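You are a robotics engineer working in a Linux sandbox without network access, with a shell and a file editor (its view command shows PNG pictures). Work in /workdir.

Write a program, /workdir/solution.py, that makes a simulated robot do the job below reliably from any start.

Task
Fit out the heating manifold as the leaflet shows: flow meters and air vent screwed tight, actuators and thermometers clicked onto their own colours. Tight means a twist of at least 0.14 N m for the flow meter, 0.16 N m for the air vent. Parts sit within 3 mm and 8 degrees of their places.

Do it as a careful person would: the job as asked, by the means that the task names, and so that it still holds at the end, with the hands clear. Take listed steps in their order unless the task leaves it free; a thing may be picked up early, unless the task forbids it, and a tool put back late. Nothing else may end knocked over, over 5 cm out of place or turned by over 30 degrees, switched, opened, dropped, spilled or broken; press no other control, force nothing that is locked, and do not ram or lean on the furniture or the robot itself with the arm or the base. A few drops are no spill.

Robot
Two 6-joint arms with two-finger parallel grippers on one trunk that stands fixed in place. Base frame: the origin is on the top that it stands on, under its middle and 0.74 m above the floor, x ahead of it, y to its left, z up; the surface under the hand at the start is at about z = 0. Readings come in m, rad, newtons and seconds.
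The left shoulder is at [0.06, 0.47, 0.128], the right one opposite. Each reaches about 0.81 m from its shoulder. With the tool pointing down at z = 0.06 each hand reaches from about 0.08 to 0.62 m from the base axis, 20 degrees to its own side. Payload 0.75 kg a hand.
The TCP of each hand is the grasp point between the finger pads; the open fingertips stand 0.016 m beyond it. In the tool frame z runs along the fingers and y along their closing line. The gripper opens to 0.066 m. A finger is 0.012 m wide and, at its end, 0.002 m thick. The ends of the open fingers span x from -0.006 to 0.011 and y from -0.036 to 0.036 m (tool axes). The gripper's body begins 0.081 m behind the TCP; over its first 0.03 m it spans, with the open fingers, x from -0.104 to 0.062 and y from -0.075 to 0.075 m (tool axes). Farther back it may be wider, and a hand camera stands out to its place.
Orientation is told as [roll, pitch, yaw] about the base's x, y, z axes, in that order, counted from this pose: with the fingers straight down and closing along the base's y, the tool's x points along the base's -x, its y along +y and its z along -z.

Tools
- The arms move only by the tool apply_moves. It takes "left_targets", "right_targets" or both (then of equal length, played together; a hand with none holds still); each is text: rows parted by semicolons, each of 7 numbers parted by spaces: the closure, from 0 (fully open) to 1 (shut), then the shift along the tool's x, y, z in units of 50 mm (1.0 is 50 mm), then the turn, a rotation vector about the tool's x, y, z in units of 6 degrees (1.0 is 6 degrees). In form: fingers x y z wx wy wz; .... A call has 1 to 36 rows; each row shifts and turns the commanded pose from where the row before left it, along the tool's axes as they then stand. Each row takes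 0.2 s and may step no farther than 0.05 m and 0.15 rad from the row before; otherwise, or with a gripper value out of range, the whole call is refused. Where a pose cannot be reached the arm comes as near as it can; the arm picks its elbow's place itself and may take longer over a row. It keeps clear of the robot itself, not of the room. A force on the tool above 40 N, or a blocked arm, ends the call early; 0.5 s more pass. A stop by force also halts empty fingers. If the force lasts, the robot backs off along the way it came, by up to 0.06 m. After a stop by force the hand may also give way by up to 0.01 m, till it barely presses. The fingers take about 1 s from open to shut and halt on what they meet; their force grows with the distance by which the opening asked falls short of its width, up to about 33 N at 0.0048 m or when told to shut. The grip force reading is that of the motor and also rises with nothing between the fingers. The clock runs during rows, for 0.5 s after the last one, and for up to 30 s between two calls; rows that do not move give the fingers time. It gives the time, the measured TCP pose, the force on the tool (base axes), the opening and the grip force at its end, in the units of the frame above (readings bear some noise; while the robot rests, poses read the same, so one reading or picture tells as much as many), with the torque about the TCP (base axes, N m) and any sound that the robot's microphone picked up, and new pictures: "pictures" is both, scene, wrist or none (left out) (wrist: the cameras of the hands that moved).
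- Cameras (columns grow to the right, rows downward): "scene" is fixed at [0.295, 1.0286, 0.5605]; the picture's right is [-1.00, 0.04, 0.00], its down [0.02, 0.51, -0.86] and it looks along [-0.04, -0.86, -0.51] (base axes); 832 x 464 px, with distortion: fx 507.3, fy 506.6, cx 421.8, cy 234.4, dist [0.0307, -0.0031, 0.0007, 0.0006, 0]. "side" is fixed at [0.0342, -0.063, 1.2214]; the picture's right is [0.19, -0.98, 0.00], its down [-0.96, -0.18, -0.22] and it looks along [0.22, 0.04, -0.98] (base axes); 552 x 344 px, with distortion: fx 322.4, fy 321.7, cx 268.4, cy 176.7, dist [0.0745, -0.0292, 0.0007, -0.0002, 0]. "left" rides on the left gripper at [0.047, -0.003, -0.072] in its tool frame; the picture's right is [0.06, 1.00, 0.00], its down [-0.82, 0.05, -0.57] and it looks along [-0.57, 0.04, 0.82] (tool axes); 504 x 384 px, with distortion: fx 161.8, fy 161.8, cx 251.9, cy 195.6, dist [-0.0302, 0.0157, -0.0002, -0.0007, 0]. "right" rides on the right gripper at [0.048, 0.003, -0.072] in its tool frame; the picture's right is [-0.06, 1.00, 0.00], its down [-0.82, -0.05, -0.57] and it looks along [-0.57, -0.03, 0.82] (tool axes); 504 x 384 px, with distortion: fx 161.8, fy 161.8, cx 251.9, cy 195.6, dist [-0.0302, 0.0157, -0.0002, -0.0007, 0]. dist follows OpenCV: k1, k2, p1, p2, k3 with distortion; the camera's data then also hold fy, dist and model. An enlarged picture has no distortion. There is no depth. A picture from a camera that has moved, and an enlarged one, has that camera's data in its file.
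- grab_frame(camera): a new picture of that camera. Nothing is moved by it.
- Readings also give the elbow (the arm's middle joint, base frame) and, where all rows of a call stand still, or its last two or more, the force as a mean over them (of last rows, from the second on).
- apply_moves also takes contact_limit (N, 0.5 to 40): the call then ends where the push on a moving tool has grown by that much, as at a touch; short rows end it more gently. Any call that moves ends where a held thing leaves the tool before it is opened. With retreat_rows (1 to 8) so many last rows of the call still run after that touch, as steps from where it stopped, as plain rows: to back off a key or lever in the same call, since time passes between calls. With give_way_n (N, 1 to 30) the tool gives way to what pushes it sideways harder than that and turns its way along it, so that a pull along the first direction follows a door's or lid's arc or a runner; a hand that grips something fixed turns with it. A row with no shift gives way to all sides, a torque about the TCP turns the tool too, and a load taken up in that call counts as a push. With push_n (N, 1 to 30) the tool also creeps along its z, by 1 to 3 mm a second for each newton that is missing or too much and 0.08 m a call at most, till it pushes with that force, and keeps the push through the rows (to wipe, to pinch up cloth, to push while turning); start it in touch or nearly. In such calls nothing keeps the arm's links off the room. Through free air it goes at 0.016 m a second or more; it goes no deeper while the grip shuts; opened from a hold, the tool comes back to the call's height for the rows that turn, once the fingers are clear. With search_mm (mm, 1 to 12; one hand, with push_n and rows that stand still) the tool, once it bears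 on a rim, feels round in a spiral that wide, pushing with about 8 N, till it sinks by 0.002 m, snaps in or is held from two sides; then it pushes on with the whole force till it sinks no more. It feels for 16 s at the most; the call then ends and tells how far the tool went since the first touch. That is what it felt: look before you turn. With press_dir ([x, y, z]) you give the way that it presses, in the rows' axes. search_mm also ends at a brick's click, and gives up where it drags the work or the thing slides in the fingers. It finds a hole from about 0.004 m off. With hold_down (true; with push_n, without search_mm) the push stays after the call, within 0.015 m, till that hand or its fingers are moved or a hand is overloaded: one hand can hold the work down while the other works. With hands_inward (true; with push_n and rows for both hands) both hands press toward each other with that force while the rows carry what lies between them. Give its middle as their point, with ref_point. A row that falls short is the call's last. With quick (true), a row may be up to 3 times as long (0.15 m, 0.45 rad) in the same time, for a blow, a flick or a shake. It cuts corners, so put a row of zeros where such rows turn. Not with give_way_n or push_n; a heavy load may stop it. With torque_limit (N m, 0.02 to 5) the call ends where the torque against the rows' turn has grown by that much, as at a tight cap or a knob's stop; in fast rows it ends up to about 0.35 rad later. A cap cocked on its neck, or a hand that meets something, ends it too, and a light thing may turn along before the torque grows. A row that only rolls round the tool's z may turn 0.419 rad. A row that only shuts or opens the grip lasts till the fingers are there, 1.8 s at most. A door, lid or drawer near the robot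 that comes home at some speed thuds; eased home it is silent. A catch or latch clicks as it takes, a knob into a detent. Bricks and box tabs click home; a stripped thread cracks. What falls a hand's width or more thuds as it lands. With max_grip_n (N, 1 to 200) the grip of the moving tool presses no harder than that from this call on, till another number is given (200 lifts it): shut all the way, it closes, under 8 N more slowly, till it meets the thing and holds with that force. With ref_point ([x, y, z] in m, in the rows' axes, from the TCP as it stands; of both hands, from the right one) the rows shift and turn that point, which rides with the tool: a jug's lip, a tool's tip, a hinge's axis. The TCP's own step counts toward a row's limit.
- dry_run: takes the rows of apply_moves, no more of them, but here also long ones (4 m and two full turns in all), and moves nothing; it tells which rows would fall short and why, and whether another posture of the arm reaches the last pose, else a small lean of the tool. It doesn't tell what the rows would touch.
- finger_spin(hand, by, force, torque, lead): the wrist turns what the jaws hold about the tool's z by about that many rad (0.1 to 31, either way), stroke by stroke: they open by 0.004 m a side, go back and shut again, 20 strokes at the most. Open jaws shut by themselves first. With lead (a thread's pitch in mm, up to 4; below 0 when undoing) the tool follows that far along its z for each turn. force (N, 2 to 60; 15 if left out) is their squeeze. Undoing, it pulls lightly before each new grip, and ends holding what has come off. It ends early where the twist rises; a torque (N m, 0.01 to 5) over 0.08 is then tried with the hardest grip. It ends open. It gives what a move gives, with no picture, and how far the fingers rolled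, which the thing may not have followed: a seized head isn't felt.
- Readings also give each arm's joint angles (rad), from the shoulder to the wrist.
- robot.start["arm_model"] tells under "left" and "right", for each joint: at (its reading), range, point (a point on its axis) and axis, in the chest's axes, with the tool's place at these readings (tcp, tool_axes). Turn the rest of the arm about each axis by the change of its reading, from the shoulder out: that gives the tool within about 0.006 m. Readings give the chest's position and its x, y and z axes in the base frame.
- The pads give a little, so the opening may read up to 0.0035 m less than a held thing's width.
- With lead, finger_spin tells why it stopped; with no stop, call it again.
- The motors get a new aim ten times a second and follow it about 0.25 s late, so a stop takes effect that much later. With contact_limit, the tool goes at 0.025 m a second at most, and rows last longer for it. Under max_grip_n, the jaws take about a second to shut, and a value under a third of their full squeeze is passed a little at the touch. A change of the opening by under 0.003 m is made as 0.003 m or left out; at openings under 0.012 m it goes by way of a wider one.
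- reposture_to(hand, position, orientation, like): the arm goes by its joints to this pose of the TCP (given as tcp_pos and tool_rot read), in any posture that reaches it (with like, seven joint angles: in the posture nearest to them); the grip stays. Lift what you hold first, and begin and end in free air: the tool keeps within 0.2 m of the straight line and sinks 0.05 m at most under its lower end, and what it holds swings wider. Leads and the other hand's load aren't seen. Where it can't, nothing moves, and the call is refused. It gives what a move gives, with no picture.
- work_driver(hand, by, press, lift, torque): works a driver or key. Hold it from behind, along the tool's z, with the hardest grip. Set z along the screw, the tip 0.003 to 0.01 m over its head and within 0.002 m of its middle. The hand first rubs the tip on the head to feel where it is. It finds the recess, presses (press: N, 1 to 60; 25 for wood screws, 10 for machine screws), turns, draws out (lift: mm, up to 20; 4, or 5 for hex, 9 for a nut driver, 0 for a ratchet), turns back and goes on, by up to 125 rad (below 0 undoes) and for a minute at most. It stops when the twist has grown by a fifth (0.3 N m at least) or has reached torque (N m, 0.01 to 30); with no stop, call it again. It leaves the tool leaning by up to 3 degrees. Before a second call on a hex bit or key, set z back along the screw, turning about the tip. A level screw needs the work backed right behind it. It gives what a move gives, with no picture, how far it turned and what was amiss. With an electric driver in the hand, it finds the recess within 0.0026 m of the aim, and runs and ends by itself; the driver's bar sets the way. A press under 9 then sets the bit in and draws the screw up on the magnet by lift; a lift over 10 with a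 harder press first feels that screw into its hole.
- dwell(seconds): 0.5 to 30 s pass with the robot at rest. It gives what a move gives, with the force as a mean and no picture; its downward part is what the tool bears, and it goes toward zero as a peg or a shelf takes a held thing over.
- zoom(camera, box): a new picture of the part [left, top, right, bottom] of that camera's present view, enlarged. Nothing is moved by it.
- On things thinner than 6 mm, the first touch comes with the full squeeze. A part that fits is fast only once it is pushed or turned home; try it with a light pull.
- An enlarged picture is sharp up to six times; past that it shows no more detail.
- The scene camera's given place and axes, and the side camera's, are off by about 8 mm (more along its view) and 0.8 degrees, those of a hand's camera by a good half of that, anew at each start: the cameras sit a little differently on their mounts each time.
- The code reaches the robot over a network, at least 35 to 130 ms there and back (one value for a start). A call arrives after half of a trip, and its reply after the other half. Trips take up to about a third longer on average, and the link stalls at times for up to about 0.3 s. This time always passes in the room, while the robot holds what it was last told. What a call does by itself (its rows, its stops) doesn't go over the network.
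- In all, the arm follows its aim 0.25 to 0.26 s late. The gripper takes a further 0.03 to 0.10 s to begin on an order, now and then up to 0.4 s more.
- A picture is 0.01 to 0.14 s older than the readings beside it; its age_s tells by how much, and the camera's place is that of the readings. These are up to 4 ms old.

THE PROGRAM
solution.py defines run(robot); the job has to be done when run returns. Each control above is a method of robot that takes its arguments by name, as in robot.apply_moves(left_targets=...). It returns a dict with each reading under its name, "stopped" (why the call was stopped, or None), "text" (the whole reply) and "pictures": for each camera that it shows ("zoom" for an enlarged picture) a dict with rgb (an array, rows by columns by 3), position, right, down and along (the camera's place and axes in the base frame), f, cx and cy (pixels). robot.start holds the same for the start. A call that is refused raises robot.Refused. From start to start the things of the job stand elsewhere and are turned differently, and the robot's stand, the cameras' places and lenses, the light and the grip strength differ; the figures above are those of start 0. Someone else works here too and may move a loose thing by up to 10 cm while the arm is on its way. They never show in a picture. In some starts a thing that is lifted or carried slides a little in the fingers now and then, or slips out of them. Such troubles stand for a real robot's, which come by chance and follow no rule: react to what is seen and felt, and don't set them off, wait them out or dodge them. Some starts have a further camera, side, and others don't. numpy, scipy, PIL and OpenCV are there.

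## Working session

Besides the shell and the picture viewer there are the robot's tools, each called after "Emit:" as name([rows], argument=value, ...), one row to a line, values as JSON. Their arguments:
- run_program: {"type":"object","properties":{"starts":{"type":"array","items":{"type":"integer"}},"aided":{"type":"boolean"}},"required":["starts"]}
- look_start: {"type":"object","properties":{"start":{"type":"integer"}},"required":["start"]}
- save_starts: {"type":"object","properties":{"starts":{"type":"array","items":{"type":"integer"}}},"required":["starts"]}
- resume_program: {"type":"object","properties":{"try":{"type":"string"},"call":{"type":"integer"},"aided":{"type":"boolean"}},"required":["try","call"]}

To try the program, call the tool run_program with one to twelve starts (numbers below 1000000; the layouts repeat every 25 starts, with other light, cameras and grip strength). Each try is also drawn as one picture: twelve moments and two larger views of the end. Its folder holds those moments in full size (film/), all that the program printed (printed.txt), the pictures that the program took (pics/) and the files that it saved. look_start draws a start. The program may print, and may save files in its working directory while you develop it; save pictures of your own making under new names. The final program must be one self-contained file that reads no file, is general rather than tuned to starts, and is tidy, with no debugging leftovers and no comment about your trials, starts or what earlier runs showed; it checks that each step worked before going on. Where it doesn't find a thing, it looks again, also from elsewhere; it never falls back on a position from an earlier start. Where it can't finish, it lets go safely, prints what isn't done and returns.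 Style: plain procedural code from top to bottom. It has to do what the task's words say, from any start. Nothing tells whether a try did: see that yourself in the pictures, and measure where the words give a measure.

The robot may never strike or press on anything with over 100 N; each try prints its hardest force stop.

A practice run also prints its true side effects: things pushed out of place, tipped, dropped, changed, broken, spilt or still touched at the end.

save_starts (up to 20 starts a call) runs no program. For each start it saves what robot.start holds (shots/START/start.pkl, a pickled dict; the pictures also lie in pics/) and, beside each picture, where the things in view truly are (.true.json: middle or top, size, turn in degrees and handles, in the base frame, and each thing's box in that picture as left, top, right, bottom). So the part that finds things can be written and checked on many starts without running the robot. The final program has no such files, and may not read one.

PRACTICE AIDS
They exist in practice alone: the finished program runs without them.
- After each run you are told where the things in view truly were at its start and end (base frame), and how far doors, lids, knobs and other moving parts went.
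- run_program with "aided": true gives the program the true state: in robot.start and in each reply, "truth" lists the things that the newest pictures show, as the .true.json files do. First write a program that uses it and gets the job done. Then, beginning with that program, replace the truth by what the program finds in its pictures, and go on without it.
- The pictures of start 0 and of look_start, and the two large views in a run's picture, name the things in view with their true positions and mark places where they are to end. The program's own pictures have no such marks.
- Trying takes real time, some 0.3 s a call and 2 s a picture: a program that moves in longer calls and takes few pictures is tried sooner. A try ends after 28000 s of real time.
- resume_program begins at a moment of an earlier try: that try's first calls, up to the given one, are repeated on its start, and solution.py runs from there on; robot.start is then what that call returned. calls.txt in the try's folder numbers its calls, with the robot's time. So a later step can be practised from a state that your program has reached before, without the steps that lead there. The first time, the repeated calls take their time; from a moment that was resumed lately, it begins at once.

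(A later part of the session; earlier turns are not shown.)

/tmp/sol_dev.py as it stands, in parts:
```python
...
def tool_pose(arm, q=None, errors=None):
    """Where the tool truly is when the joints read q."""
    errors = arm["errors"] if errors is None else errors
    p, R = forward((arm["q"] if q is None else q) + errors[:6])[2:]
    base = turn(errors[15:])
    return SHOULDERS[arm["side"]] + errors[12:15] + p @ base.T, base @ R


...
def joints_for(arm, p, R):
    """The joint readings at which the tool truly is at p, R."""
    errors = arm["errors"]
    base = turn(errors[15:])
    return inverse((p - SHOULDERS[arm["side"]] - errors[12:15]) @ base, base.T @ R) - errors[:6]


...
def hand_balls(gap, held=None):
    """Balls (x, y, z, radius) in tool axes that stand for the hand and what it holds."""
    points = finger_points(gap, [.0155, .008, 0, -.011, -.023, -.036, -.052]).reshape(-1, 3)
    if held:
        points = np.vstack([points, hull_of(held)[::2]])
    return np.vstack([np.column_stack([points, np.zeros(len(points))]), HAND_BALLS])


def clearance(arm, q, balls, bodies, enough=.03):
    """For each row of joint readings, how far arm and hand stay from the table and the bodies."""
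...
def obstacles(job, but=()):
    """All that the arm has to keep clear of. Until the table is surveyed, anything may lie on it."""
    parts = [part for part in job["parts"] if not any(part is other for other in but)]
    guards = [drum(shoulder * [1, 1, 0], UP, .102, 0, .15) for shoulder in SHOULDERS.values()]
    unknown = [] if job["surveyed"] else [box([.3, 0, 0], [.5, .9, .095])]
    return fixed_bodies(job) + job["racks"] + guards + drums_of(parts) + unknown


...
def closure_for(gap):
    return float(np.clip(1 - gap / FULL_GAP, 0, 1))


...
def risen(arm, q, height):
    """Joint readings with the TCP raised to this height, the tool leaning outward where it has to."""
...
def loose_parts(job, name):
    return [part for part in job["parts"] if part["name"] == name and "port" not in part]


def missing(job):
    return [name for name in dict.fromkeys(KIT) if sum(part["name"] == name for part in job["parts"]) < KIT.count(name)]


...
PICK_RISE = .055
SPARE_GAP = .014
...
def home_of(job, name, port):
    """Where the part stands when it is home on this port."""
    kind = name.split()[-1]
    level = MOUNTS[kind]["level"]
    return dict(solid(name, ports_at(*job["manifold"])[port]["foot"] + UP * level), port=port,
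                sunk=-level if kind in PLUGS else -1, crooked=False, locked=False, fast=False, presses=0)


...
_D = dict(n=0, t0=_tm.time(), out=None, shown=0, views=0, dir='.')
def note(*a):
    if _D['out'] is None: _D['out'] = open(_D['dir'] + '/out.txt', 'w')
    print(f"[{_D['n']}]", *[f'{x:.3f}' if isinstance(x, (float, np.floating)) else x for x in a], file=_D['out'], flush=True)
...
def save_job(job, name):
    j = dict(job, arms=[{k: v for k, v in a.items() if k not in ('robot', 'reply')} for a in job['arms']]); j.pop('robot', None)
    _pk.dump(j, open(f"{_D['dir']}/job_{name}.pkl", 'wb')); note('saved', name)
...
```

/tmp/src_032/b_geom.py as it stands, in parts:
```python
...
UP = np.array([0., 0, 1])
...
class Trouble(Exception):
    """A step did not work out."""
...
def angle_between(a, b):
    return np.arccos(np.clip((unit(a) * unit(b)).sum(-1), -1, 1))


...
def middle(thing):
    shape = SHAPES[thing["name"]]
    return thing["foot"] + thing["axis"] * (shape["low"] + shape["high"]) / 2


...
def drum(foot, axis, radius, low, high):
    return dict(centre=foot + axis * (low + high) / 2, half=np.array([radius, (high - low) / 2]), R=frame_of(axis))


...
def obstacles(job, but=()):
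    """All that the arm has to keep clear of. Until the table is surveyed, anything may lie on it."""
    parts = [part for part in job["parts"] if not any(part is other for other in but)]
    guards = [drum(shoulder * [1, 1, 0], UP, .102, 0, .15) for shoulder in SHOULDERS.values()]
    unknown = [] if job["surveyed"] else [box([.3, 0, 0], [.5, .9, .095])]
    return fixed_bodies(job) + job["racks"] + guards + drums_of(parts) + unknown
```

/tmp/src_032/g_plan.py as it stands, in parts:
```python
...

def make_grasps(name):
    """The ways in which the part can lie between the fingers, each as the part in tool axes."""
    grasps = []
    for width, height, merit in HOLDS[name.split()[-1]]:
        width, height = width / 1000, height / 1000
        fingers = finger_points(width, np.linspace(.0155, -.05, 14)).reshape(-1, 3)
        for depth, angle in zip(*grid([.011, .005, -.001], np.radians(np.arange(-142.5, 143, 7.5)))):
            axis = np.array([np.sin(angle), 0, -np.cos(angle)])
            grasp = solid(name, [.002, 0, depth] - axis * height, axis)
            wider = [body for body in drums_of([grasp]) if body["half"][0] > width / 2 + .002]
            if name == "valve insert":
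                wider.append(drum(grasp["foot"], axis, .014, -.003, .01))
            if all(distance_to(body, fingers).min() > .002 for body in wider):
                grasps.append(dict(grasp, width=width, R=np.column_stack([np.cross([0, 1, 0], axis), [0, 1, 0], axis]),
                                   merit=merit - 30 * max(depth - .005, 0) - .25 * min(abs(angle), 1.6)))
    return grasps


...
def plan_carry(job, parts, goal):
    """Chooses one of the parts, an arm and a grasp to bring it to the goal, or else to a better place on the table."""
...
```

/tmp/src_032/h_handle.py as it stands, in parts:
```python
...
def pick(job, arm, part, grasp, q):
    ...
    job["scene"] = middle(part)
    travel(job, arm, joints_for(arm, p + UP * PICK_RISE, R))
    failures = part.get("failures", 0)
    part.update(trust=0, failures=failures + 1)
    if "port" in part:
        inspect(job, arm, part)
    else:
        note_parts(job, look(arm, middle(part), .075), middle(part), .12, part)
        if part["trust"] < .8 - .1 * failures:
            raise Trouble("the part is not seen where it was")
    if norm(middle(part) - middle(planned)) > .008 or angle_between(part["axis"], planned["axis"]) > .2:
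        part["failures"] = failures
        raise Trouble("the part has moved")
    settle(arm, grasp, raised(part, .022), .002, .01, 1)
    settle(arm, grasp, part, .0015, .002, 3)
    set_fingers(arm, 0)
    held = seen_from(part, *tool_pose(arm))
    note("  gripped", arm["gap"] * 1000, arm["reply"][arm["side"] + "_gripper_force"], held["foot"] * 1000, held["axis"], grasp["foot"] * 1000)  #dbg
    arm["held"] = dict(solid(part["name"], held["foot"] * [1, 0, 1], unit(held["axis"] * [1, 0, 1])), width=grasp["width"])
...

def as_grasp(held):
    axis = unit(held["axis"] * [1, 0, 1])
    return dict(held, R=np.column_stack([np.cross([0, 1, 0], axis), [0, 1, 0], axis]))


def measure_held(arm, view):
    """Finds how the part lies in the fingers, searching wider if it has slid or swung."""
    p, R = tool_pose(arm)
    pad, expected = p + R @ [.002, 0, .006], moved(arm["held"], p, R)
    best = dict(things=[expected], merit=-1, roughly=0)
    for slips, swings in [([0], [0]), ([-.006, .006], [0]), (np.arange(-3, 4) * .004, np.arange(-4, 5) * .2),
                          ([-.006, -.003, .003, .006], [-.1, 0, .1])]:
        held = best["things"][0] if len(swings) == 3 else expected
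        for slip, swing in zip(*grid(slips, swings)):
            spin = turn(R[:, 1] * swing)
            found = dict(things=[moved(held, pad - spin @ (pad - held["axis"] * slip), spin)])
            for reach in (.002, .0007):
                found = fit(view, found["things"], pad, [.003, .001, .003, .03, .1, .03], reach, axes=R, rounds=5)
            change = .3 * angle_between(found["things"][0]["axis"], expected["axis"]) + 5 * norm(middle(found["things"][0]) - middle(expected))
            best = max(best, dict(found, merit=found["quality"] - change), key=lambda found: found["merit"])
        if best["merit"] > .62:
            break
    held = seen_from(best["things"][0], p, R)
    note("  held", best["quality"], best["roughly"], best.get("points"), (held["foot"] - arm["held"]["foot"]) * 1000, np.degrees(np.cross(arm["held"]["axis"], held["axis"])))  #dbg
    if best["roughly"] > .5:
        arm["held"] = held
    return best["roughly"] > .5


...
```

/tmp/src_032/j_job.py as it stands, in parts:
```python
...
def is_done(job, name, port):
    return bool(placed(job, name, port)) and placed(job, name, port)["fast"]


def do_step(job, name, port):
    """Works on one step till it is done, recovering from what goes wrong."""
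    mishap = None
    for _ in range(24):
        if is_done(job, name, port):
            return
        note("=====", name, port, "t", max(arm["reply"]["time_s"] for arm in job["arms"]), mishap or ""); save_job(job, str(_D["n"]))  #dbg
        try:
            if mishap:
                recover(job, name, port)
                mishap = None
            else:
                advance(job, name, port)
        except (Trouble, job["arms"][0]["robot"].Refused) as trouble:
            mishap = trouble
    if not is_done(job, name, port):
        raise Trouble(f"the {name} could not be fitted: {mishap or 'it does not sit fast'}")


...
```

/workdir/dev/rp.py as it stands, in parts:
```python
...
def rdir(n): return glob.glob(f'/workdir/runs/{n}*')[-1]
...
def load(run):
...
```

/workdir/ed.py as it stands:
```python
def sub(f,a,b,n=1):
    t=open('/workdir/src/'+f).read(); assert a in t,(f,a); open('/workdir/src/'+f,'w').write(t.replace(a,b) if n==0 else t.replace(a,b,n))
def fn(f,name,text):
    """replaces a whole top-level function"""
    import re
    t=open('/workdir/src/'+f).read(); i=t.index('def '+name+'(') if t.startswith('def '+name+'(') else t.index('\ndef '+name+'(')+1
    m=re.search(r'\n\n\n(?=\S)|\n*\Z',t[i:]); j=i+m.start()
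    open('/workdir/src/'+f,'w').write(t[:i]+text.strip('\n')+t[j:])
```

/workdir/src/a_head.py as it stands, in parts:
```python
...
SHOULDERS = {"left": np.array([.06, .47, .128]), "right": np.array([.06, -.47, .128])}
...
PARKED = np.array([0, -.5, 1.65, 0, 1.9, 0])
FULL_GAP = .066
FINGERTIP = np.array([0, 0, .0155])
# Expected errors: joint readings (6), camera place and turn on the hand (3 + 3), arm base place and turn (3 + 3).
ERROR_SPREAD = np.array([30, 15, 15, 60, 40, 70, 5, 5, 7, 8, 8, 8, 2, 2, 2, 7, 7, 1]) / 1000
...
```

```bash
cd /workdir; cat > /tmp/e.py <<'E'
from ed import *
sub('g_plan.py','''    """The ways in which the part can lie between the fingers, each as the part in tool axes."""''',
'''    """The ways in which the part can lie between the fingers, each as the part in tool axes.

    It is a drawback if the hand camera sees the part end on: its lean is then hard to measure, and it hides its place.
    """''')
sub('g_plan.py','''                grasps.append(dict(grasp, width=width, R=np.column_stack([np.cross([0, 1, 0], axis), [0, 1, 0], axis]),
                                   merit=merit - 30 * max(depth - .005, 0) - .25 * min(abs(angle), 1.6)))''',
'''                end_on = np.exp(-(angle_between(axis, HAND_CAMERA - middle(grasp)) / .33) ** 2)
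                grasps.append(dict(as_grasp(grasp), width=width,
                                   merit=merit - 30 * max(depth - .005, 0) - .25 * min(abs(angle), 1.6) - .8 * end_on))''')
s=open('src/h_handle.py').read()
a=s.index('def as_grasp'); b=s.index('def measure_held'); f=s[a:b]
open('src/h_handle.py','w').write(s[:a]+s[b:])
sub('g_plan.py','def make_grasps(name):',f.replace('def as_grasp(held):\n','def as_grasp(held):\n    """The held part with its own axes, given in the tool\'s."""\n')+'def make_grasps(name):')
sub('a_head.py','FINGERTIP = np.array([0, 0, .0155])\n','FINGERTIP, HAND_CAMERA = np.array([0, 0, .0155]), np.array([.047, 0, -.072])\n')
sub('b_geom.py','''    guards = [drum(shoulder * [1, 1, 0], UP, .102, 0, .15) for shoulder in SHOULDERS.values()]
''','''    guards = [drum(shoulder * [1, 1, 0], UP, *size) for shoulder in SHOULDERS.values() for size in ((.102, 0, .07), (.109, .07, .16))]
    guards.append(drum(np.zeros(3), UP, .07, .14, .28))
''')
sub('h_handle.py','''        if part["trust"] < .8 - .1 * failures:
            raise''','''        if part["trust"] < .8 - .1 * failures:
            arm["shunned"].append(q)
            raise''')
fn('j_job.py','do_step','''def do_step(job, name, port):
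    """Works on one step till it is done, recovering from what goes wrong."""
    mishap, in_order = "it does not sit fast", True
    for arm in job["arms"]:
        arm["shunned"] = []
    for _ in range(30):
        if is_done(job, name, port):
            return
        note("=====", name, port, "t", max(arm["reply"]["time_s"] for arm in job["arms"]), "" if in_order else mishap); save_job(job, str(_D["n"]))  #dbg
        try:
            (advance if in_order else recover)(job, name, port)
            in_order = True
        except (Trouble, job["arms"][0]["robot"].Refused) as trouble:
            mishap, in_order = trouble, False
    if not is_done(job, name, port):
        raise Trouble(f"the {name} could not be fitted: {mishap}")
''')
E
PYTHONPATH=. python3 /tmp/e.py; python3 dev/build.py; cat > /tmp/t.py <<'E'
import re
# replan every logged plan with the new merits
for r in ('032_start26','032_start9'):
    for l in open(rdir(r)+'/out.txt'):
        m=re.match(r'\[(\d+)\] ===== (\D+?) (\d+) t',l)
        if m: n,name,port=m.groups()
        if '->' in l and ('actuator' in name or 'insert' in name):
            job=pickle.load(open(rdir(r)+f'/job_{n}.pkl','rb'))
            ps=loose_parts(job,name)
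            if not ps: continue
            p=plan_carry(job,ps,home_of(job,name,int(port))); w=l.split()
            print(r[4:],n,name[:9],'old',w[2],w[3],'stag'*('staging' in l),w[-1],'new',p[0]['side'],'stag'*('port' not in p[2]),'%.0f'%np.degrees(np.arctan2(p[3]['axis'][0],-p[3]['axis'][2])))
E
./rx /tmp/t.py
```

```text
start26 481 valve ins old 2.422 right  0.000 new right  -7
start26 508 valve ins old 2.422 right  0.000 new right  -15
start26 532 valve ins old 2.357 right  7.500 new right  -15
start26 557 valve ins old 2.309 right  15.000 new right  -38
start26 583 blue actu old 1.493 right stag -82.500 new right stag 112
start26 598 blue actu old 2.268 right  -60.000 new left  -60
start26 632 green act old 2.851 right  37.500 new right  -45
start26 732 yellow ac old 2.830 right  37.500 new right  -60
start26 756 orange ac old 2.856 right  37.500 new right  -45
start9 493 valve ins old 2.330 right  -15.000 new right  -15
start9 534 valve ins old 2.309 right  15.000 new right  -15
start9 581 valve ins old 2.330 right  -15.000 new right  -15
start9 615 valve ins old 2.400 right  0.000 new right  -7
start9 643 valve ins old 2.250 right  22.500 new right  -38
start9 696 valve ins old 1.947 left  52.500 new left  -60
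start9 703 valve ins old 1.951 left  52.500 new left  -45
start9 706 valve ins old 1.551 left  52.500 new left stag -45
start9 709 valve ins old 1.715 left stag -60.000 new left stag -45
start9 724 valve ins old 2.415 right  0.000 new left  -15
start9 749 blue actu old 2.361 right  37.500 new right  -60
start9 751 blue actu old 2.361 right  37.500 new right  -60
start9 759 blue actu old 1.882 right  -60.000 new right  -60
start9 782 green act old 2.871 right  37.500 new right  -53
start9 903 green act old 2.523 right  52.500 new right  -60
start9 929 yellow ac old 2.824 right  -45.000 new right  -45
start9 951 orange ac old 2.542 right  60.000 new right  60
```

Emit:
run_program(starts=[4,8,10,27,28,30,32,34,36])

```text
start 4: the program ran to its end; ended at 1467 s after 748 calls; force stops 0; side effects: none; picture: runs/033_start4/film.png
truly, at the start (base frame, m): locking collar middle [0.529, 0.295, 0.007], turned 127.0 degrees; locking collar middle [0.201, 0.273, 0.007], turned 148.0 degrees; locking collar middle [0.468, 0.09, 0.007], turned -70.0 degrees; locking collar middle [0.26, 0.442, 0.007], turned 0.0 degrees; valve insert middle [0.239, -0.362, 0.016], turned -115.0 degrees; valve insert middle [0.463, -0.118, 0.016], turned -110.0 degrees; valve insert middle [0.062, -0.297, 0.016], turned -131.0 degrees; valve insert middle [0.494, -0.3, 0.016], turned 172.0 degrees; yellow actuator middle [0.382, -0.392, 0.02], turned -6.0 degrees; blue actuator middle [0.416, -0.245, 0.02], turned 21.0 degrees; green actuator middle [0.468, -0.055, 0.02], turned -30.0 degrees; orange actuator middle [0.153, -0.052, 0.02], turned -164.0 degrees; flow meter middle [0.43, 0.369, 0.011], turned -30.0 degrees; flow meter middle [0.267, 0.339,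 0.011], turned 14.0 degrees; flow meter middle [0.149, 0.197, 0.011], turned 119.0 degrees; flow meter middle [0.424, 0.522, 0.011], turned 105.0 degrees
truly, at the end (base frame, m): locking collar middle [0.379, 0.085, 0.113], turned 77.0 degrees; locking collar middle [0.379, -0.024, 0.113], turned 89.0 degrees; locking collar middle [0.379, -0.079, 0.113], turned -22.0 degrees; locking collar middle [0.379, 0.03, 0.113], turned -142.0 degrees; valve insert middle [0.27, -0.025, 0.095], turned -34.0 degrees; valve insert middle [0.269, -0.08, 0.097], turned 84.0 degrees; valve insert middle [0.27, 0.03, 0.095], turned -145.0 degrees; yellow actuator middle [0.269, -0.025, 0.108], turned -96.0 degrees; blue actuator middle [0.269, 0.085, 0.108], turned -121.0 degrees; green actuator middle [0.269, 0.03, 0.108], turned -166.0 degrees; orange actuator middle [0.269, -0.08, 0.108], turned -75.0 degrees; flow meter middle [0.379, -0.08, 0.114], turned -171.0 degrees; flow meter middle [0.379, -0.025, 0.114], turned -117.0 degrees; flow meter middle [0.379, 0.03, 0.114], turned -174.0 degrees; flow meter middle [0.379, 0.085, 0.114], turned 50.0 degrees; air vent middle [0.379, -0.138, 0.113], turned 116.0 degrees
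The manifold is fitted out.

start 8: the program ran to its end; ended at 1548 s after 795 calls; force stops 0; side effects: none; picture: runs/033_start8/film.png
truly, at the start (base frame, m): locking collar middle [0.52, 0.132, 0.007], turned -25.0 degrees; locking collar middle [0.446, 0.14, 0.007], turned 23.0 degrees; locking collar middle [0.459, 0.05, 0.007], turned 166.0 degrees; locking collar middle [0.204, 0.271, 0.007], turned -111.0 degrees; valve insert middle [0.472, -0.285, 0.016], turned 87.0 degrees; valve insert middle [0.221, -0.335, 0.016], turned 154.0 degrees; valve insert middle [0.199, -0.416, 0.016], turned -42.0 degrees; valve insert middle [0.118, -0.584, 0.016], turned -126.0 degrees; yellow actuator middle [0.393, -0.546, 0.02], turned 61.0 degrees; blue actuator middle [0.359, -0.378, 0.02], turned -179.0 degrees; green actuator middle [0.174, -0.152, 0.02], turned 5.0 degrees; orange actuator middle [0.436, -0.438, 0.02], turned 30.0 degrees; flow meter middle [0.3, 0.404, 0.011], turned 48.0 degrees; flow meter middle [0.19, 0.105, 0.011], turned 14.0 degrees; flow meter middle [0.526, 0.268, 0.011], turned -107.0 degrees; flow meter middle [0.439, 0.323, 0.011], turned 35.0 degrees
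truly, at the end (base frame, m): locking collar middle [0.38, -0.016, 0.113], turned -55.0 degrees; locking collar middle [0.38, -0.072, 0.113], turned 83.0 degrees; locking collar middle [0.379, -0.126, 0.113], turned 177.0 degrees; locking collar middle [0.378, -0.182, 0.113], turned 161.0 degrees; valve insert middle [0.27, -0.07, 0.095], turned 137.0 degrees; valve insert middle [0.271, -0.015, 0.095], turned 169.0 degrees; valve insert middle [0.269, -0.181, 0.097], turned 87.0 degrees; yellow actuator middle [0.269, -0.126, 0.108], turned -91.0 degrees; blue actuator middle [0.27, -0.016, 0.108], turned -77.0 degrees; green actuator middle [0.27, -0.071, 0.108], turned -82.0 degrees; orange actuator middle [0.268, -0.181, 0.108], turned -92.0 degrees; flow meter middle [0.379, -0.127, 0.114], turned 156.0 degrees; flow meter middle [0.378, -0.182, 0.114], turned -143.0 degrees; flow meter middle [0.38, -0.072, 0.114], turned -122.0 degrees; flow meter middle [0.38, -0.017, 0.114], turned 143.0 degrees; air vent middle [0.378, -0.24, 0.113], turned -33.0 degrees
The manifold is fitted out.

start 10: the program ran to its end; ended at 1585 s after 838 calls; force stops 0; side effects: none; picture: runs/033_start10/film.png
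truly, at the start (base frame, m): locking collar middle [0.461, 0.436, 0.007], turned -121.0 degrees; locking collar middle [0.469, 0.368, 0.007], turned 77.0 degrees; locking collar middle [0.47, 0.53, 0.007], turned -7.0 degrees; locking collar middle [0.421, 0.318, 0.007], turned 11.0 degrees; valve insert middle [0.431, -0.218, 0.016], turned 78.0 degrees; valve insert middle [0.388, -0.254, 0.016], turned 14.0 degrees; valve insert middle [0.494, -0.227, 0.016], turned 65.0 degrees; valve insert middle [0.485, 0.026, 0.016], turned 50.0 degrees; yellow actuator middle [0.439, -0.397, 0.02], turned -52.0 degrees; blue actuator middle [0.484, -0.047, 0.02], turned -95.0 degrees; green actuator middle [0.175, -0.1, 0.02], turned -65.0 degrees; orange actuator middle [0.37, -0.172, 0.02], turned 15.0 degrees; flow meter middle [0.373, 0.609, 0.011], turned -66.0 degrees; flow meter middle [0.175, 0.34, 0.011], turned 84.0 degrees; flow meter middle [0.147, 0.614, 0.011], turned 139.0 degrees; flow meter middle [0.19, 0.111, 0.011], turned -52.0 degrees
truly, at the end (base frame, m): locking collar middle [0.378, 0.184, 0.113], turned 100.0 degrees; locking collar middle [0.376, 0.019, 0.113], turned 26.0 degrees; locking collar middle [0.378, 0.128, 0.113], turned -72.0 degrees; locking collar middle [0.377, 0.074, 0.113], turned -77.0 degrees; valve insert middle [0.267, 0.076, 0.095], turned 125.0 degrees; valve insert middle [0.268, 0.13, 0.095], turned 21.0 degrees; valve insert middle [0.266, 0.021, 0.096], turned 86.0 degrees; valve insert middle [0.269, 0.185, 0.095], turned 25.0 degrees; yellow actuator middle [0.267, 0.075, 0.108], turned -88.0 degrees; blue actuator middle [0.269, 0.185, 0.108], turned -105.0 degrees; green actuator middle [0.268, 0.13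, 0.108], turned -76.0 degrees; orange actuator middle [0.266, 0.02, 0.108], turned -88.0 degrees; flow meter middle [0.378, 0.128, 0.114], turned -145.0 degrees; flow meter middle [0.377, 0.073, 0.114], turned -157.0 degrees; flow meter middle [0.379, 0.183, 0.114], turned 24.0 degrees; flow meter middle [0.376, 0.018, 0.114], turned -141.0 degrees
The manifold is fitted out.

start 27: the program ran to its end; ended at 1774 s after 934 calls; force stops 1, the hardest at 56 N; side effects: none; picture: runs/033_start27/film.png
truly, at the start (base frame, m): locking collar middle [0.468, 0.12, 0.007], turned 55.0 degrees; locking collar middle [0.479, 0.218, 0.007], turned -104.0 degrees; locking collar middle [0.603, 0.359, 0.007], turned 32.0 degrees; locking collar middle [0.5, 0.327, 0.007], turned 23.0 degrees; valve insert middle [0.225, -0.276, 0.016], turned 170.0 degrees; valve insert middle [0.37, -0.424, 0.016], turned 83.0 degrees; valve insert middle [0.202, -0.113, 0.016], turned -29.0 degrees; valve insert middle [0.376, -0.249, 0.016], turned -144.0 degrees; yellow actuator middle [0.415, -0.331, 0.02], turned 61.0 degrees; blue actuator middle [0.397, -0.578, 0.02], turned -17.0 degrees; green actuator middle [0.233, -0.549, 0.02], turned 142.0 degrees; orange actuator middle [0.481, -0.013, 0.02], turned -119.0 degrees; flow meter middle [0.19, 0.035, 0.011], turned -11.0 degrees; flow meter middle [0.383, 0.162, 0.011], turned 50.0 degrees; flow meter middle [0.098, 0.185, 0.011], turned 158.0 degrees; flow meter middle [0.336, 0.457, 0.011], turned -10.0 degrees
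truly, at the end (base frame, m): locking collar middle [0.376, -0.13, 0.113], turned 88.0 degrees; locking collar middle [0.376, -0.076, 0.113], turned -122.0 degrees; locking collar middle [0.378, 0.034, 0.113], turned -2.0 degrees; locking collar middle [0.377, -0.021, 0.113], turned -20.0 degrees; valve insert middle [0.267, 0.035, 0.095], turned -162.0 degrees; valve insert middle [0.267, -0.074, 0.095], turned -66.0 degrees; valve insert middle [0.267, -0.02, 0.096], turned 45.0 degrees; valve insert middle [0.267, -0.13, 0.096], turned -154.0 degrees; yellow actuator middle [0.267, -0.075, 0.108], turned -90.0 degrees; blue actuator middle [0.268, 0.035, 0.108], turned -78.0 degrees; green actuator middle [0.267, -0.02, 0.108], turned 83.0 degrees; orange actuator middle [0.267, -0.13, 0.108], turned -74.0 degrees; flow meter middle [0.377, -0.076, 0.114], turned 163.0 degrees; flow meter middle [0.377, -0.13, 0.114], turned 153.0 degrees; flow meter middle [0.378, 0.034, 0.114], turned 48.0 degrees; flow meter middle [0.377, -0.021, 0.114], turned -178.0 degrees
The manifold is fitted out.

start 28: the program ran to its end; ended at 1427 s after 743 calls; force stops 0; side effects: none; picture: runs/033_start28/film.png
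truly, at the start (base frame, m): locking collar middle [0.397, 0.201, 0.007], turned -55.0 degrees; locking collar middle [0.481, 0.036, 0.007], turned -73.0 degrees; locking collar middle [0.396, -0.106, 0.007], turned -178.0 degrees; locking collar middle [0.411, 0.016, 0.007], turned -96.0 degrees; valve insert middle [0.412, -0.383, 0.016], turned 90.0 degrees; valve insert middle [0.38, -0.609, 0.016], turned 136.0 degrees; valve insert middle [0.498, -0.577, 0.016], turned -125.0 degrees; valve insert middle [0.369, -0.4, 0.016], turned -118.0 degrees; yellow actuator middle [0.316, -0.49, 0.02], turned -32.0 degrees; blue actuator middle [0.237, -0.696, 0.02], turned -93.0 degrees; green actuator middle [0.406, -0.323, 0.02], turned -82.0 degrees; orange actuator middle [0.123, -0.32, 0.02], turned -5.0 degrees; flow meter middle [0.147, 0.281, 0.011], turned -5.0 degrees; flow meter middle [0.222, 0.357, 0.011], turned 141.0 degrees; flow meter middle [0.373, 0.358, 0.011], turned 39.0 degrees; flow meter middle [0.045, -0.091, 0.011], turned -62.0 degrees
truly, at the end (base frame, m): locking collar middle [0.33, -0.067, 0.113], turned -80.0 degrees; locking collar middle [0.327, -0.233, 0.113], turned -55.0 degrees; locking collar middle [0.33, -0.122, 0.113], turned 131.0 degrees; locking collar middle [0.328, -0.178, 0.113], turned -123.0 degrees; valve insert middle [0.218, -0.23, 0.095], turned 69.0 degrees; valve insert middle [0.221, -0.065, 0.095], turned -126.0 degrees; valve insert middle [0.219, -0.121, 0.095], turned -54.0 degrees; valve insert middle [0.219, -0.175, 0.095], turned -78.0 degrees; yellow actuator middle [0.219, -0.176, 0.108], turned -92.0 degrees; blue actuator middle [0.22, -0.066, 0.108], turned -92.0 degrees; green actuator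 middle [0.219, -0.121, 0.108], turned -89.0 degrees; orange actuator middle [0.218, -0.231, 0.108], turned -72.0 degrees; flow meter middle [0.329, -0.177, 0.114], turned -73.0 degrees; flow meter middle [0.328, -0.232, 0.114], turned -133.0 degrees; flow meter middle [0.33, -0.067, 0.114], turned 161.0 degrees; flow meter middle [0.329, -0.122, 0.114], turned -51.0 degrees
The manifold is fitted out.

start 30: the program ran to its end; ended at 1519 s after 756 calls; force stops 0; side effects: none; picture: runs/033_start30/film.png
truly, at the start (base frame, m): locking collar middle [0.507, 0.343, 0.007], turned -106.0 degrees; locking collar middle [0.365, 0.3, 0.007], turned 45.0 degrees; locking collar middle [0.439, 0.353, 0.007], turned -34.0 degrees; locking collar middle [0.409, 0.172, 0.007], turned -94.0 degrees; valve insert middle [0.326, -0.393, 0.016], turned -171.0 degrees; valve insert middle [0.067, -0.202, 0.016], turned 124.0 degrees; valve insert middle [0.239, -0.231, 0.016], turned 106.0 degrees; valve insert middle [0.482, -0.29, 0.016], turned -5.0 degrees; yellow actuator middle [0.026, -0.307, 0.02], turned 81.0 degrees; blue actuator middle [0.33, -0.323, 0.02], turned -11.0 degrees; green actuator middle [0.198, -0.556, 0.02], turned -80.0 degrees; orange actuator middle [0.342, -0.234, 0.02], turned 96.0 degrees; flow meter middle [0.286, 0.498, 0.011], turned -170.0 degrees; flow meter middle [0.034, 0.218, 0.011], turned 160.0 degrees; flow meter middle [0.315, 0.304, 0.011], turned -25.0 degrees; flow meter middle [0.376, 0.524, 0.011], turned -23.0 degrees
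truly, at the end (base frame, m): locking collar middle [0.279, -0.026, 0.113], turned -141.0 degrees; locking collar middle [0.28, 0.085, 0.113], turned 12.0 degrees; locking collar middle [0.279, -0.08, 0.113], turned -124.0 degrees; locking collar middle [0.279, 0.029, 0.113], turned -106.0 degrees; valve insert middle [0.17, 0.085, 0.095], turned 111.0 degrees; valve insert middle [0.17, 0.03, 0.097], turned 154.0 degrees; yellow actuator middle [0.169, -0.025, 0.108], turned -76.0 degrees; blue actuator middle [0.17, 0.085, 0.108], turned -76.0 degrees; green actuator middle [0.169, 0.03, 0.108], turned -74.0 degrees; orange actuator middle [0.169, -0.08, 0.108], turned -151.0 degrees; flow meter middle [0.279, 0.029, 0.114], turned 24.0 degrees; flow meter middle [0.279, -0.026, 0.114], turned -58.0 degrees; flow meter middle [0.279, -0.081, 0.114], turned -99.0 degrees; flow meter middle [0.28, 0.084, 0.114], turned -135.0 degrees; air vent middle [0.278, -0.139, 0.113], turned 90.0 degrees; red thermometer middle [0.28, 0.139, 0.092], turned -77.0 degrees
The manifold is fitted out.

start 32: the program ran to its end; ended at 1976 s after 1125 calls; force stops 0; side effects: none; picture: runs/033_start32/film.png
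truly, at the start (base frame, m): locking collar middle [0.45, 0.544, 0.007], turned -145.0 degrees; locking collar middle [0.598, 0.39, 0.007], turned -136.0 degrees; locking collar middle [0.182, 0.368, 0.007], turned -38.0 degrees; locking collar middle [0.5, 0.278, 0.007], turned 130.0 degrees; valve insert middle [0.284, -0.487, 0.016], turned 12.0 degrees; valve insert middle [0.458, -0.111, 0.016], turned -75.0 degrees; valve insert middle [0.462, -0.033, 0.016], turned 118.0 degrees; valve insert middle [0.448, -0.288, 0.016], turned 178.0 degrees; yellow actuator middle [0.516, -0.387, 0.02], turned -64.0 degrees; blue actuator middle [0.378, -0.257, 0.02], turned 71.0 degrees; green actuator middle [0.514, -0.272, 0.02], turned -158.0 degrees; orange actuator middle [0.086, -0.257, 0.02], turned -83.0 degrees; flow meter middle [0.432, 0.373, 0.011], turned 76.0 degrees; flow meter middle [0.082, 0.086, 0.011], turned -54.0 degrees; flow meter middle [0.47, 0.219, 0.011], turned 48.0 degrees; flow meter middle [0.147, 0.188, 0.011], turned 143.0 degrees
truly, at the end (base frame, m): locking collar middle [0.379, -0.026, 0.113], turned 102.0 degrees; locking collar middle [0.378, 0.029, 0.113], turned -179.0 degrees; locking collar middle [0.378, -0.081, 0.113], turned 173.0 degrees; locking collar middle [0.378, 0.085, 0.113], turned 97.0 degrees; valve insert middle [0.269, 0.085, 0.096], turned 89.0 degrees; valve insert middle [0.268, -0.024, 0.095], turned -141.0 degrees; valve insert middle [0.268, -0.08, 0.095], turned 144.0 degrees; valve insert middle [0.269, 0.029, 0.095], turned -131.0 degrees; yellow actuator middle [0.268, -0.025, 0.108], turned -90.0 degrees; blue actuator middle [0.268, 0.085, 0.108], turned -151.0 degrees; green actuator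 middle [0.268, 0.03, 0.108], turned -150.0 degrees; orange actuator middle [0.268, -0.08, 0.108], turned -75.0 degrees; flow meter middle [0.378, 0.084, 0.114], turned -145.0 degrees; flow meter middle [0.378, 0.029, 0.114], turned -49.0 degrees; flow meter middle [0.378, -0.081, 0.114], turned 175.0 degrees; flow meter middle [0.378, -0.026, 0.114], turned -166.0 degrees
Stopped: the red thermometer could not be fitted: the part is not in the fingers as it should be.
Not done: red thermometer, blue thermometer.

start 34: the program ran to its end; ended at 5518 s after 2465 calls; force stops 0; side effects: none; picture: runs/033_start34/film.png
truly, at the start (base frame, m): locking collar middle [0.151, 0.134, 0.007], turned 35.0 degrees; locking collar middle [0.325, 0.519, 0.007], turned -78.0 degrees; locking collar middle [0.54, 0.203, 0.007], turned -162.0 degrees; locking collar middle [0.47, 0.169, 0.007], turned 106.0 degrees; valve insert middle [0.398, -0.205, 0.016], turned 164.0 degrees; valve insert middle [0.485, -0.045, 0.016], turned 47.0 degrees; valve insert middle [0.116, -0.18, 0.016], turned 156.0 degrees; valve insert middle [0.19, -0.527, 0.016], turned 131.0 degrees; yellow actuator middle [0.32, -0.562, 0.02], turned 21.0 degrees; blue actuator middle [0.2, -0.438, 0.02], turned -61.0 degrees; green actuator middle [0.432, -0.297, 0.02], turned 167.0 degrees; orange actuator middle [0.062, -0.258, 0.02], turned -59.0 degrees; flow meter middle [0.231, 0.523, 0.011], turned -9.0 degrees; flow meter middle [0.15, 0.288, 0.011], turned 155.0 degrees; flow meter middle [0.448, 0.369, 0.011], turned 144.0 degrees; flow meter middle [0.469, 0.057, 0.011], turned 109.0 degrees
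truly, at the end (base frame, m): locking collar middle [0.378, -0.025, 0.113], turned 0.0 degrees; locking collar middle [0.379, -0.08, 0.113], turned -112.0 degrees; locking collar middle [0.378, 0.031, 0.113], turned -144.0 degrees; locking collar middle [0.379, 0.086, 0.113], turned 74.0 degrees; valve insert middle [0.269, -0.024, 0.095], turned 147.0 degrees; valve insert middle [0.269, 0.03, 0.095], turned 24.0 degrees; valve insert middle [0.269, -0.079, 0.095], turned 18.0 degrees; yellow actuator middle [0.269, -0.024, 0.108], turned -97.0 degrees; blue actuator middle [0.269, 0.086, 0.108], turned 129.0 degrees; green actuator middle [0.269, 0.031, 0.108], turned -74.0 degrees; orange actuator middle [0.269, -0.079, 0.108], turned -74.0 degrees; flow meter middle [0.379, 0.086, 0.114], turned 44.0 degrees; flow meter middle [0.379, -0.079, 0.114], turned 135.0 degrees; flow meter middle [0.379, 0.031, 0.114], turned -162.0 degrees; flow meter middle [0.379, -0.024, 0.114], turned -170.0 degrees; air vent middle [0.379, -0.137, 0.113], turned 120.0 degrees
The manifold is fitted out.

start 36: the program ran to its end; ended at 670 s after 319 calls; force stops 0; side effects: none; picture: runs/033_start36/film.png
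truly, at the start (base frame, m): locking collar middle [0.191, 0.564, 0.007], turned 103.0 degrees; locking collar middle [0.125, 0.204, 0.007], turned -167.0 degrees; locking collar middle [0.47, 0.376, 0.007], turned -61.0 degrees; locking collar middle [0.483, 0.137, 0.007], turned -62.0 degrees; valve insert middle [0.314, -0.435, 0.016], turned 178.0 degrees; valve insert middle [0.437, -0.257, 0.016], turned -12.0 degrees; valve insert middle [0.119, -0.237, 0.016], turned -84.0 degrees; valve insert middle [0.504, -0.326, 0.016], turned 57.0 degrees; yellow actuator middle [0.53, -0.208, 0.02], turned 162.0 degrees; blue actuator middle [0.21, -0.252, 0.02], turned 173.0 degrees; green actuator middle [0.394, -0.178, 0.02], turned 15.0 degrees; orange actuator middle [0.126, -0.137, 0.02], turned -17.0 degrees; flow meter middle [0.607, 0.408, 0.011], turned 17.0 degrees; flow meter middle [0.209, 0.463, 0.011], turned 144.0 degrees; flow meter middle [0.485, 0.447, 0.011], turned -166.0 degrees; flow meter middle [0.152, 0.061, 0.011], turned 31.0 degrees
truly, at the end (base frame, m): locking collar middle [0.191, 0.564, 0.007], turned 103.0 degrees; locking collar middle [0.125, 0.204, 0.007], turned -167.0 degrees; locking collar middle [0.47, 0.376, 0.007], turned -61.0 degrees; locking collar middle [0.483, 0.137, 0.007], turned -62.0 degrees; valve insert middle [0.314, -0.435, 0.016], turned 178.0 degrees; valve insert middle [0.437, -0.257, 0.016], turned -12.0 degrees; valve insert middle [0.119, -0.237, 0.016], turned -84.0 degrees; valve insert middle [0.504, -0.326, 0.016], turned 57.0 degrees; yellow actuator middle [0.53, -0.208, 0.02], turned 162.0 degrees; blue actuator middle [0.21, -0.252, 0.02], turned 173.0 degrees; green actuator middle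 [0.394, -0.178, 0.02], turned 15.0 degrees; orange actuator middle [0.126, -0.137, 0.02], turned -17.0 degrees; flow meter middle [0.38, 0.076, 0.114], turned -159.0 degrees; flow meter middle [0.12, 0.101, 0.011], turned 57.0 degrees; flow meter middle [0.379, 0.186, 0.114], turned 103.0 degrees; flow meter middle [0.379, 0.131, 0.114], turned -150.0 degrees
Stopped: the flow meter could not be fitted: no clear way.
Not done: flow meter, collar, collar, collar, collar, air vent, valve insert, valve insert, valve insert, valve insert, blue actuator, green actuator, yellow actuator, orange actuator, red thermometer, blue thermometer.
```

```bash
cd /workdir; ./sm 033 | cut -c1-150 | awk '{k=$0; sub(/^ *\[[0-9]+\]/,"",k); if(k==p){c++} else {if(c)print "       (x"c" more)"; c=0; print}; p=k}'
```

```text
033_start10 prep 233.600 acts 31 taps 21 staging 1 twists 0.25 0.35 0.29 0.36 0.37 | [838] real s 1863.589 cpu 118.323
     [467] air vent 8 : the manifold is not where it was
     [209]  left hand out of reach, approached as far as the arm can: row 1 (row 1: the arm would meet the robot's body; short by 0.003
033_start27 prep 197.900 acts 64 taps 26 staging 4 twists 0.33 0.31 0.31 0.36 0.33 | [934] real s 2037.059 cpu 175.715
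     [522] valve insert 5 : the part is not seen where it was
     [556] valve insert 6 : the part has moved
     [559] valve insert 6 : the part is not seen where it was
     [599] valve insert 7 : no grasp brings the valve insert to its place
     [602] valve insert 7 : the part has moved
     [605] valve insert 7 : no grasp brings the valve insert to its place
     [608] valve insert 7 : the part has moved
       (x1 more)
     [614] valve insert 7 : the part is not seen where it was
     [617] valve insert 7 : the part has moved
     [620] valve insert 7 : no grasp brings the valve insert to its place
     [623] valve insert 7 : the part has moved
     [626] valve insert 7 : no grasp brings the valve insert to its place
     [629] valve insert 7 : the part has moved
       (x1 more)
     [642] valve insert 7 : the part is not seen in the fingers
     [669] valve insert 7 : the hand was stopped: stopped in row 3 (right hand): the force on the tool passed its limit at 56 N (the readi
     [695] blue actuator 4 : the part is not seen where it was
     [669]  stopped in row 3 (right hand): the force on the tool passed its limit at 56 N (the readings are from after the stop)
033_start28 prep 202.800 acts 31 taps 19 staging 4 twists 0.28 0.4 0.26 0.32 0.37 | [743] real s 1650.608 cpu 132.621
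     [128] flow meter 1 : no clear way
033_start30 prep 301.700 acts 28 taps 22 staging 2 twists 0.41 0.44 0.33 0.35 0.35 | [756] real s 1739.783 cpu 139.093
     [406] collar 3 : the part is not seen where it was
033_start32 prep 194.800 acts 54 taps 18 staging 29 twists 0.35 0.29 0.28 0.32 0.36 | [1125] real s 2053.048 cpu 216.452
     [707] red thermometer 9 : the part is not in the fingers as it should be
033_start34 prep 717.100 acts 42 taps 20 staging 4 twists 0.34 0.28 0.37 0.29 0.32 | [2465] real s 4896.383 cpu 826.221
     [410] flow meter 2 : no clear way
       (x1 more)
     [1166] flow meter 3 : no clear way
       (x1 more)
     [2285] blue actuator 4 : the part is not in the fingers as it should be
     [1006]  left hand out of reach, approached as far as the arm can: row 32 (row 32: the arm would meet the robot's body; short by 0.
     [1007]  left hand out of reach, approached as far as the arm can: row 1 (row 1: the arm would meet the robot's body; short by 0.01
     [1482]  right hand out of reach, approached as far as the arm can: row 5 (row 5: the arm would meet the robot's body; short by 0.0
     [1483]  right hand out of reach, approached as far as the arm can: row 1 (row 1: the arm would meet the robot's body; short by 0.0
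       (x16 more)
     [2285]  stopped in row 6 (right hand): the held thing left the tool
033_start36 prep 213.700 acts 40 taps 3 staging 4 twists 0.32 0.31 0.32 | [319] real s 647.804 cpu 91.586
     [140] flow meter 1 : the part has moved
     [302] flow meter 3 : no clear way
       (x13 more)
033_start4 prep 203.700 acts 30 taps 20 staging 2 twists 0.2 0.31 0.28 0.27 0.31 | [748] real s 1692.879 cpu 116.019
     [269] flow meter 3 : no grasp brings the flow meter to its place
033_start8 prep 237.900 acts 32 taps 20 staging 2 twists 0.3 0.3 0.29 0.38 0.35 | [795] real s 1758.032 cpu 148.522
     [625] blue actuator 4 : the part has moved
     [665] green actuator 5 : no clear way
```

```bash
cd /workdir; X="saved|again|found|settle|push" ./lg 033_start36 296 305 200; cat > /tmp/t.py <<'E'
def why(run,n):
    job=pickle.load(open(rdir(run)+f'/job_{n}.pkl','rb'))
    l=[l for l in open(rdir(run)+'/out.txt') if l.startswith(f'[{n}] =====')][-1].split('=====')[1].split(' t ')[0].split()
    name,port=' '.join(l[:-1]),int(l[-1])
    arm,part,place,grasp,q,qp=plan_carry(job,loose_parts(job,name),home_of(job,name,port))
    p,R=tool_pose(arm,q); goal=joints_for(arm,p+UP*PICK_RISE,R); arm['closure']=closure_for(grasp['width']+SPARE_GAP)
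    print(run,n,arm['side'],'q',arm['q'],'goal',goal,'gap',arm['gap'],'surveyed',job['surveyed'],p)
    bodies=obstacles(job); balls=hand_balls(max(arm["gap"], FULL_GAP * (1 - arm["closure"])), arm["held"])
    print(' ends',clearance(arm,np.array([arm['q'],goal]),balls,bodies))
    for height, home in [(0, 0), (.13, 0), (.2, 0), (.27, 0), (.33, 0), (.27, .5), (.33, 1)]:
        way = [arm["q"], risen(arm, arm["q"], height), risen(arm, goal, height), goal]
        between = (way[1] + way[2]) / 2
        between[1:5] += home * (PARKED - between)[1:5]
        way.insert(2, between)
        samples = np.vstack([np.linspace(a, b, 2 + int((abs(b - a) * [25, 25, 25, 10, 10, 6]).max())) for a, b in zip(way, way[1:])])
        C=np.array([clearance(arm,samples,balls,[b]) for b in bodies]); i,k=np.unravel_index(C.argmin(),C.shape)
        print('  ',height,home,'%.3f'%C.min(),bodies[i]['centre'],bodies[i]['half'],k,len(samples),tool_pose(arm,samples[k])[0])
why('033_start36',303)
E
./rx /tmp/t.py; for a in "28 120 129" "8 655 666" "34 400 411"; do set -- $a; X="saved|again|found|settle|push|home|inspect" ./lg 033_start$1 $2 $3 130 | tail -4; done
```

```text
[302] ===== flow meter 3 t 609.100 
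[302] plan flow meter [2.38 -9. ] mount [2. 2.] pick [1.83 1.83]
[302] -> 2.378 left [120. 100. 11.37] direct 0.025 [18.34 0. 23.54] -52.500 [0. 0. 1.] [379.74 23.35 79.48]
[302] ===== flow meter 3 t 609.100 no clear way
[303] ===== flow meter 3 t 613.300 
[303] plan flow meter [2.38 -9. ] mount [2. 2.] pick [1.83 1.83]
[303] -> 2.378 left [120. 100. 11.37] direct 0.025 [18.34 0. 23.54] -52.500 [0. 0. 1.] [379.74 23.35 79.48]
[303] ===== flow meter 3 t 613.300 no clear way
[304] ===== flow meter 3 t 617.100 
[304] plan flow meter [2.38 -9. ] mount [2. 2.] pick [1.83 1.83]
[304] -> 2.378 left [120. 100. 11.37] direct 0.025 [18.34 0. 23.54] -52.500 [0. 0. 1.] [379.74 23.35 79.48]
[304] ===== flow meter 3 t 617.100 no clear way
[305] ===== flow meter 3 t 620.800 
[305] plan flow meter [2.38 -9. ] mount [2. 2.] pick [1.83 1.83]
[305] -> 2.378 left [120. 100. 11.37] direct 0.025 [18.34 0. 23.54] -52.500 [0. 0. 1.] [379.74 23.35 79.48]
[305] ===== flow meter 3 t 620.800 no clear way
033_start36 303 left q [-1.36  0.28  1.4  -0.07  1.67 -0.51] goal [-1.73  0.02  2.35  1.3   0.58  1.23] gap 0.0394 surveyed True [0.12 0.1  0.02]
 ends [0.01 0.02]
   0 0 -0.015 [0.   0.   0.21] [0.07 0.07] 18 30 [0.18 0.1  0.11]
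   0.13 0 -0.019 [0.   0.   0.21] [0.07 0.07] 16 31 [0.16 0.1  0.14]
   0.2 0 -0.021 [0.   0.   0.21] [0.07 0.07] 16 33 [0.15 0.1  0.19]
   0.27 0 0.004 [0.   0.   0.21] [0.07 0.07] 40 46 [0.13 0.08 0.17]
   0.33 0 -0.005 [0.   0.   0.21] [0.07 0.07] 50 59 [0.14 0.07 0.21]
   0.27 0.5 0.004 [0.   0.   0.21] [0.07 0.07] 41 47 [0.13 0.08 0.17]
   0.33 1 -0.005 [0.   0.   0.21] [0.07 0.07] 57 66 [0.14 0.07 0.21]
[128] ===== flow meter 1 t 298.200 no clear way
[129] ===== flow meter 1 t 302.600 
[129] plan flow meter [-9. 2.18 0.58 -9. 1.13 -9. ] mount [2. 2.] pick [0.93 1.65 1.83 -1. 1.76 -1. ]
[129] -> 2.179 right [52.16 -91.57 10.68] direct 0.025 [-14.34 0. 23.54] 52.500 [0. 0. 1.] [337.15 -119.14 79.46]
[659] plan green actuator [-9. -9.] mount [2. 2.] pick [1.5 2. ]
[659] -> 1.488 right [172.93 -152.73 19.15] staging 0.039 [-18.33 0. -3.42] 112.500 [-0.17 0.99 0. ] [144.59 -26.96 19.55]
[664] gripped 38.000 33.400 [-17.55 -0.12 -3.61] [0.92 0. 0.38] [-18.33 0. -3.42]
[665] ===== green actuator 5 t 1290.700 no clear way
[410] ===== flow meter 2 t 927.400 
[410] plan flow meter [-9. -9. 2.38 -9. ] mount [2. 2.] pick [1.62 -1. 1.76 1.39]
[410] -> 2.378 left [80. 100. 11.37] direct 0.025 [18.34 0. 23.54] -52.500 [0. 0. 1.] [384.35 -21.96 80.56]
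[410] ===== flow meter 2 t 927.400 no clear way
```

```bash
cd /workdir; cat > /tmp/t.py <<'E'
for run in ('033_start34','033_start30'):
  js=sorted(int(f.split('_')[-1][:-4]) for f in glob.glob(rdir(run)+'/job_[0-9]*.pkl')); last=None
  for n in js:
    job=pickle.load(open(rdir(run)+f'/job_{n}.pkl','rb')); m=missing(job)
    if m!=last: print(run,n,m)
    last=m
E
./rx /tmp/t.py; grep "=====" runs/033_start34/out.txt | cut -c1-60 | sed -n '1,2p;8,16p' | tr '\n' ';'; grep -h "found valve\|again valve" runs/033_start34/out.txt | head -60 | awk '{print $1,$2,$5}' | tr '\n' ';'
```

```text
033_start34 292 ['yellow actuator']
033_start34 733 ['flow meter', 'yellow actuator']
033_start34 1077 ['yellow actuator']
033_start34 1541 ['flow meter', 'yellow actuator']
033_start34 1884 ['yellow actuator']
033_start34 2285 ['blue actuator', 'yellow actuator']
033_start34 2293 []
033_start30 114 []
[292] ===== flow meter 0 t 717.100 ;[309] ===== flow meter 0 t 750.100 ;[726] ===== flow meter 2 t 1715.600 ;[733] ===== flow meter 2 t 1735.200 no clear way;[1077] ===== flow meter 2 t 2578.700 ;[1095] ===== flow meter 2 t 2611.700 ;[1113] ===== flow meter 2 t 2646.600 ;[1149] ===== flow meter 3 t 2709.900 ;[1166] ===== flow meter 3 t 2740.800 ;[1166] ===== flow meter 3 t 2740.800 no clear way;[1533] ===== flow meter 3 t 3608.700 ;[55] found 1.059;[57] found 0.922;[59] again -1.269;[59] again 1.039;[61] again -1.000;[63] again -1.000;[65] again -1.000;[65] found 1.181;[65] found 0.950;[67] again 0.813;[69] again 0.914;[69] again -1.000;[84] again 0.963;[101] again 1.141;[101] again 0.941;[103] again 0.811;[103] again 0.958;[105] again 0.854;[105] again -0.967;[105] again 0.816;[107] again 1.050;[109] again 0.892;[109] again -1.000;[109] again -1.000;[111] again 0.898;[111] again 0.965;[113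] again 1.047;[115] again -1.000;[115] again 0.968;[115] again 0.779;[115] again -1.131;[117] again 0.892;[117] again -1.000;[117] again 0.932;[117] again 1.056;[119] again -1.000;[121] again 0.831;[123] again -1.000;[123] again 1.011;[125] again 0.524;[125] again -1.000;[125] again -0.360;[127] again 0.807;[127] again -1.000;[127] again -1.000;[127] again 0.942;[129] again -1.000;[129] again 1.133;[131] again 1.009;[131] again 1.075;[133] again 0.723;[133] again 0.767;[133] again 1.062;[135] again 0.950;[137] again 0.922;[137] again 0.922;[139] again 1.008;[139] again 1.088;[139] again 0.864;[142] again -1.000;
```

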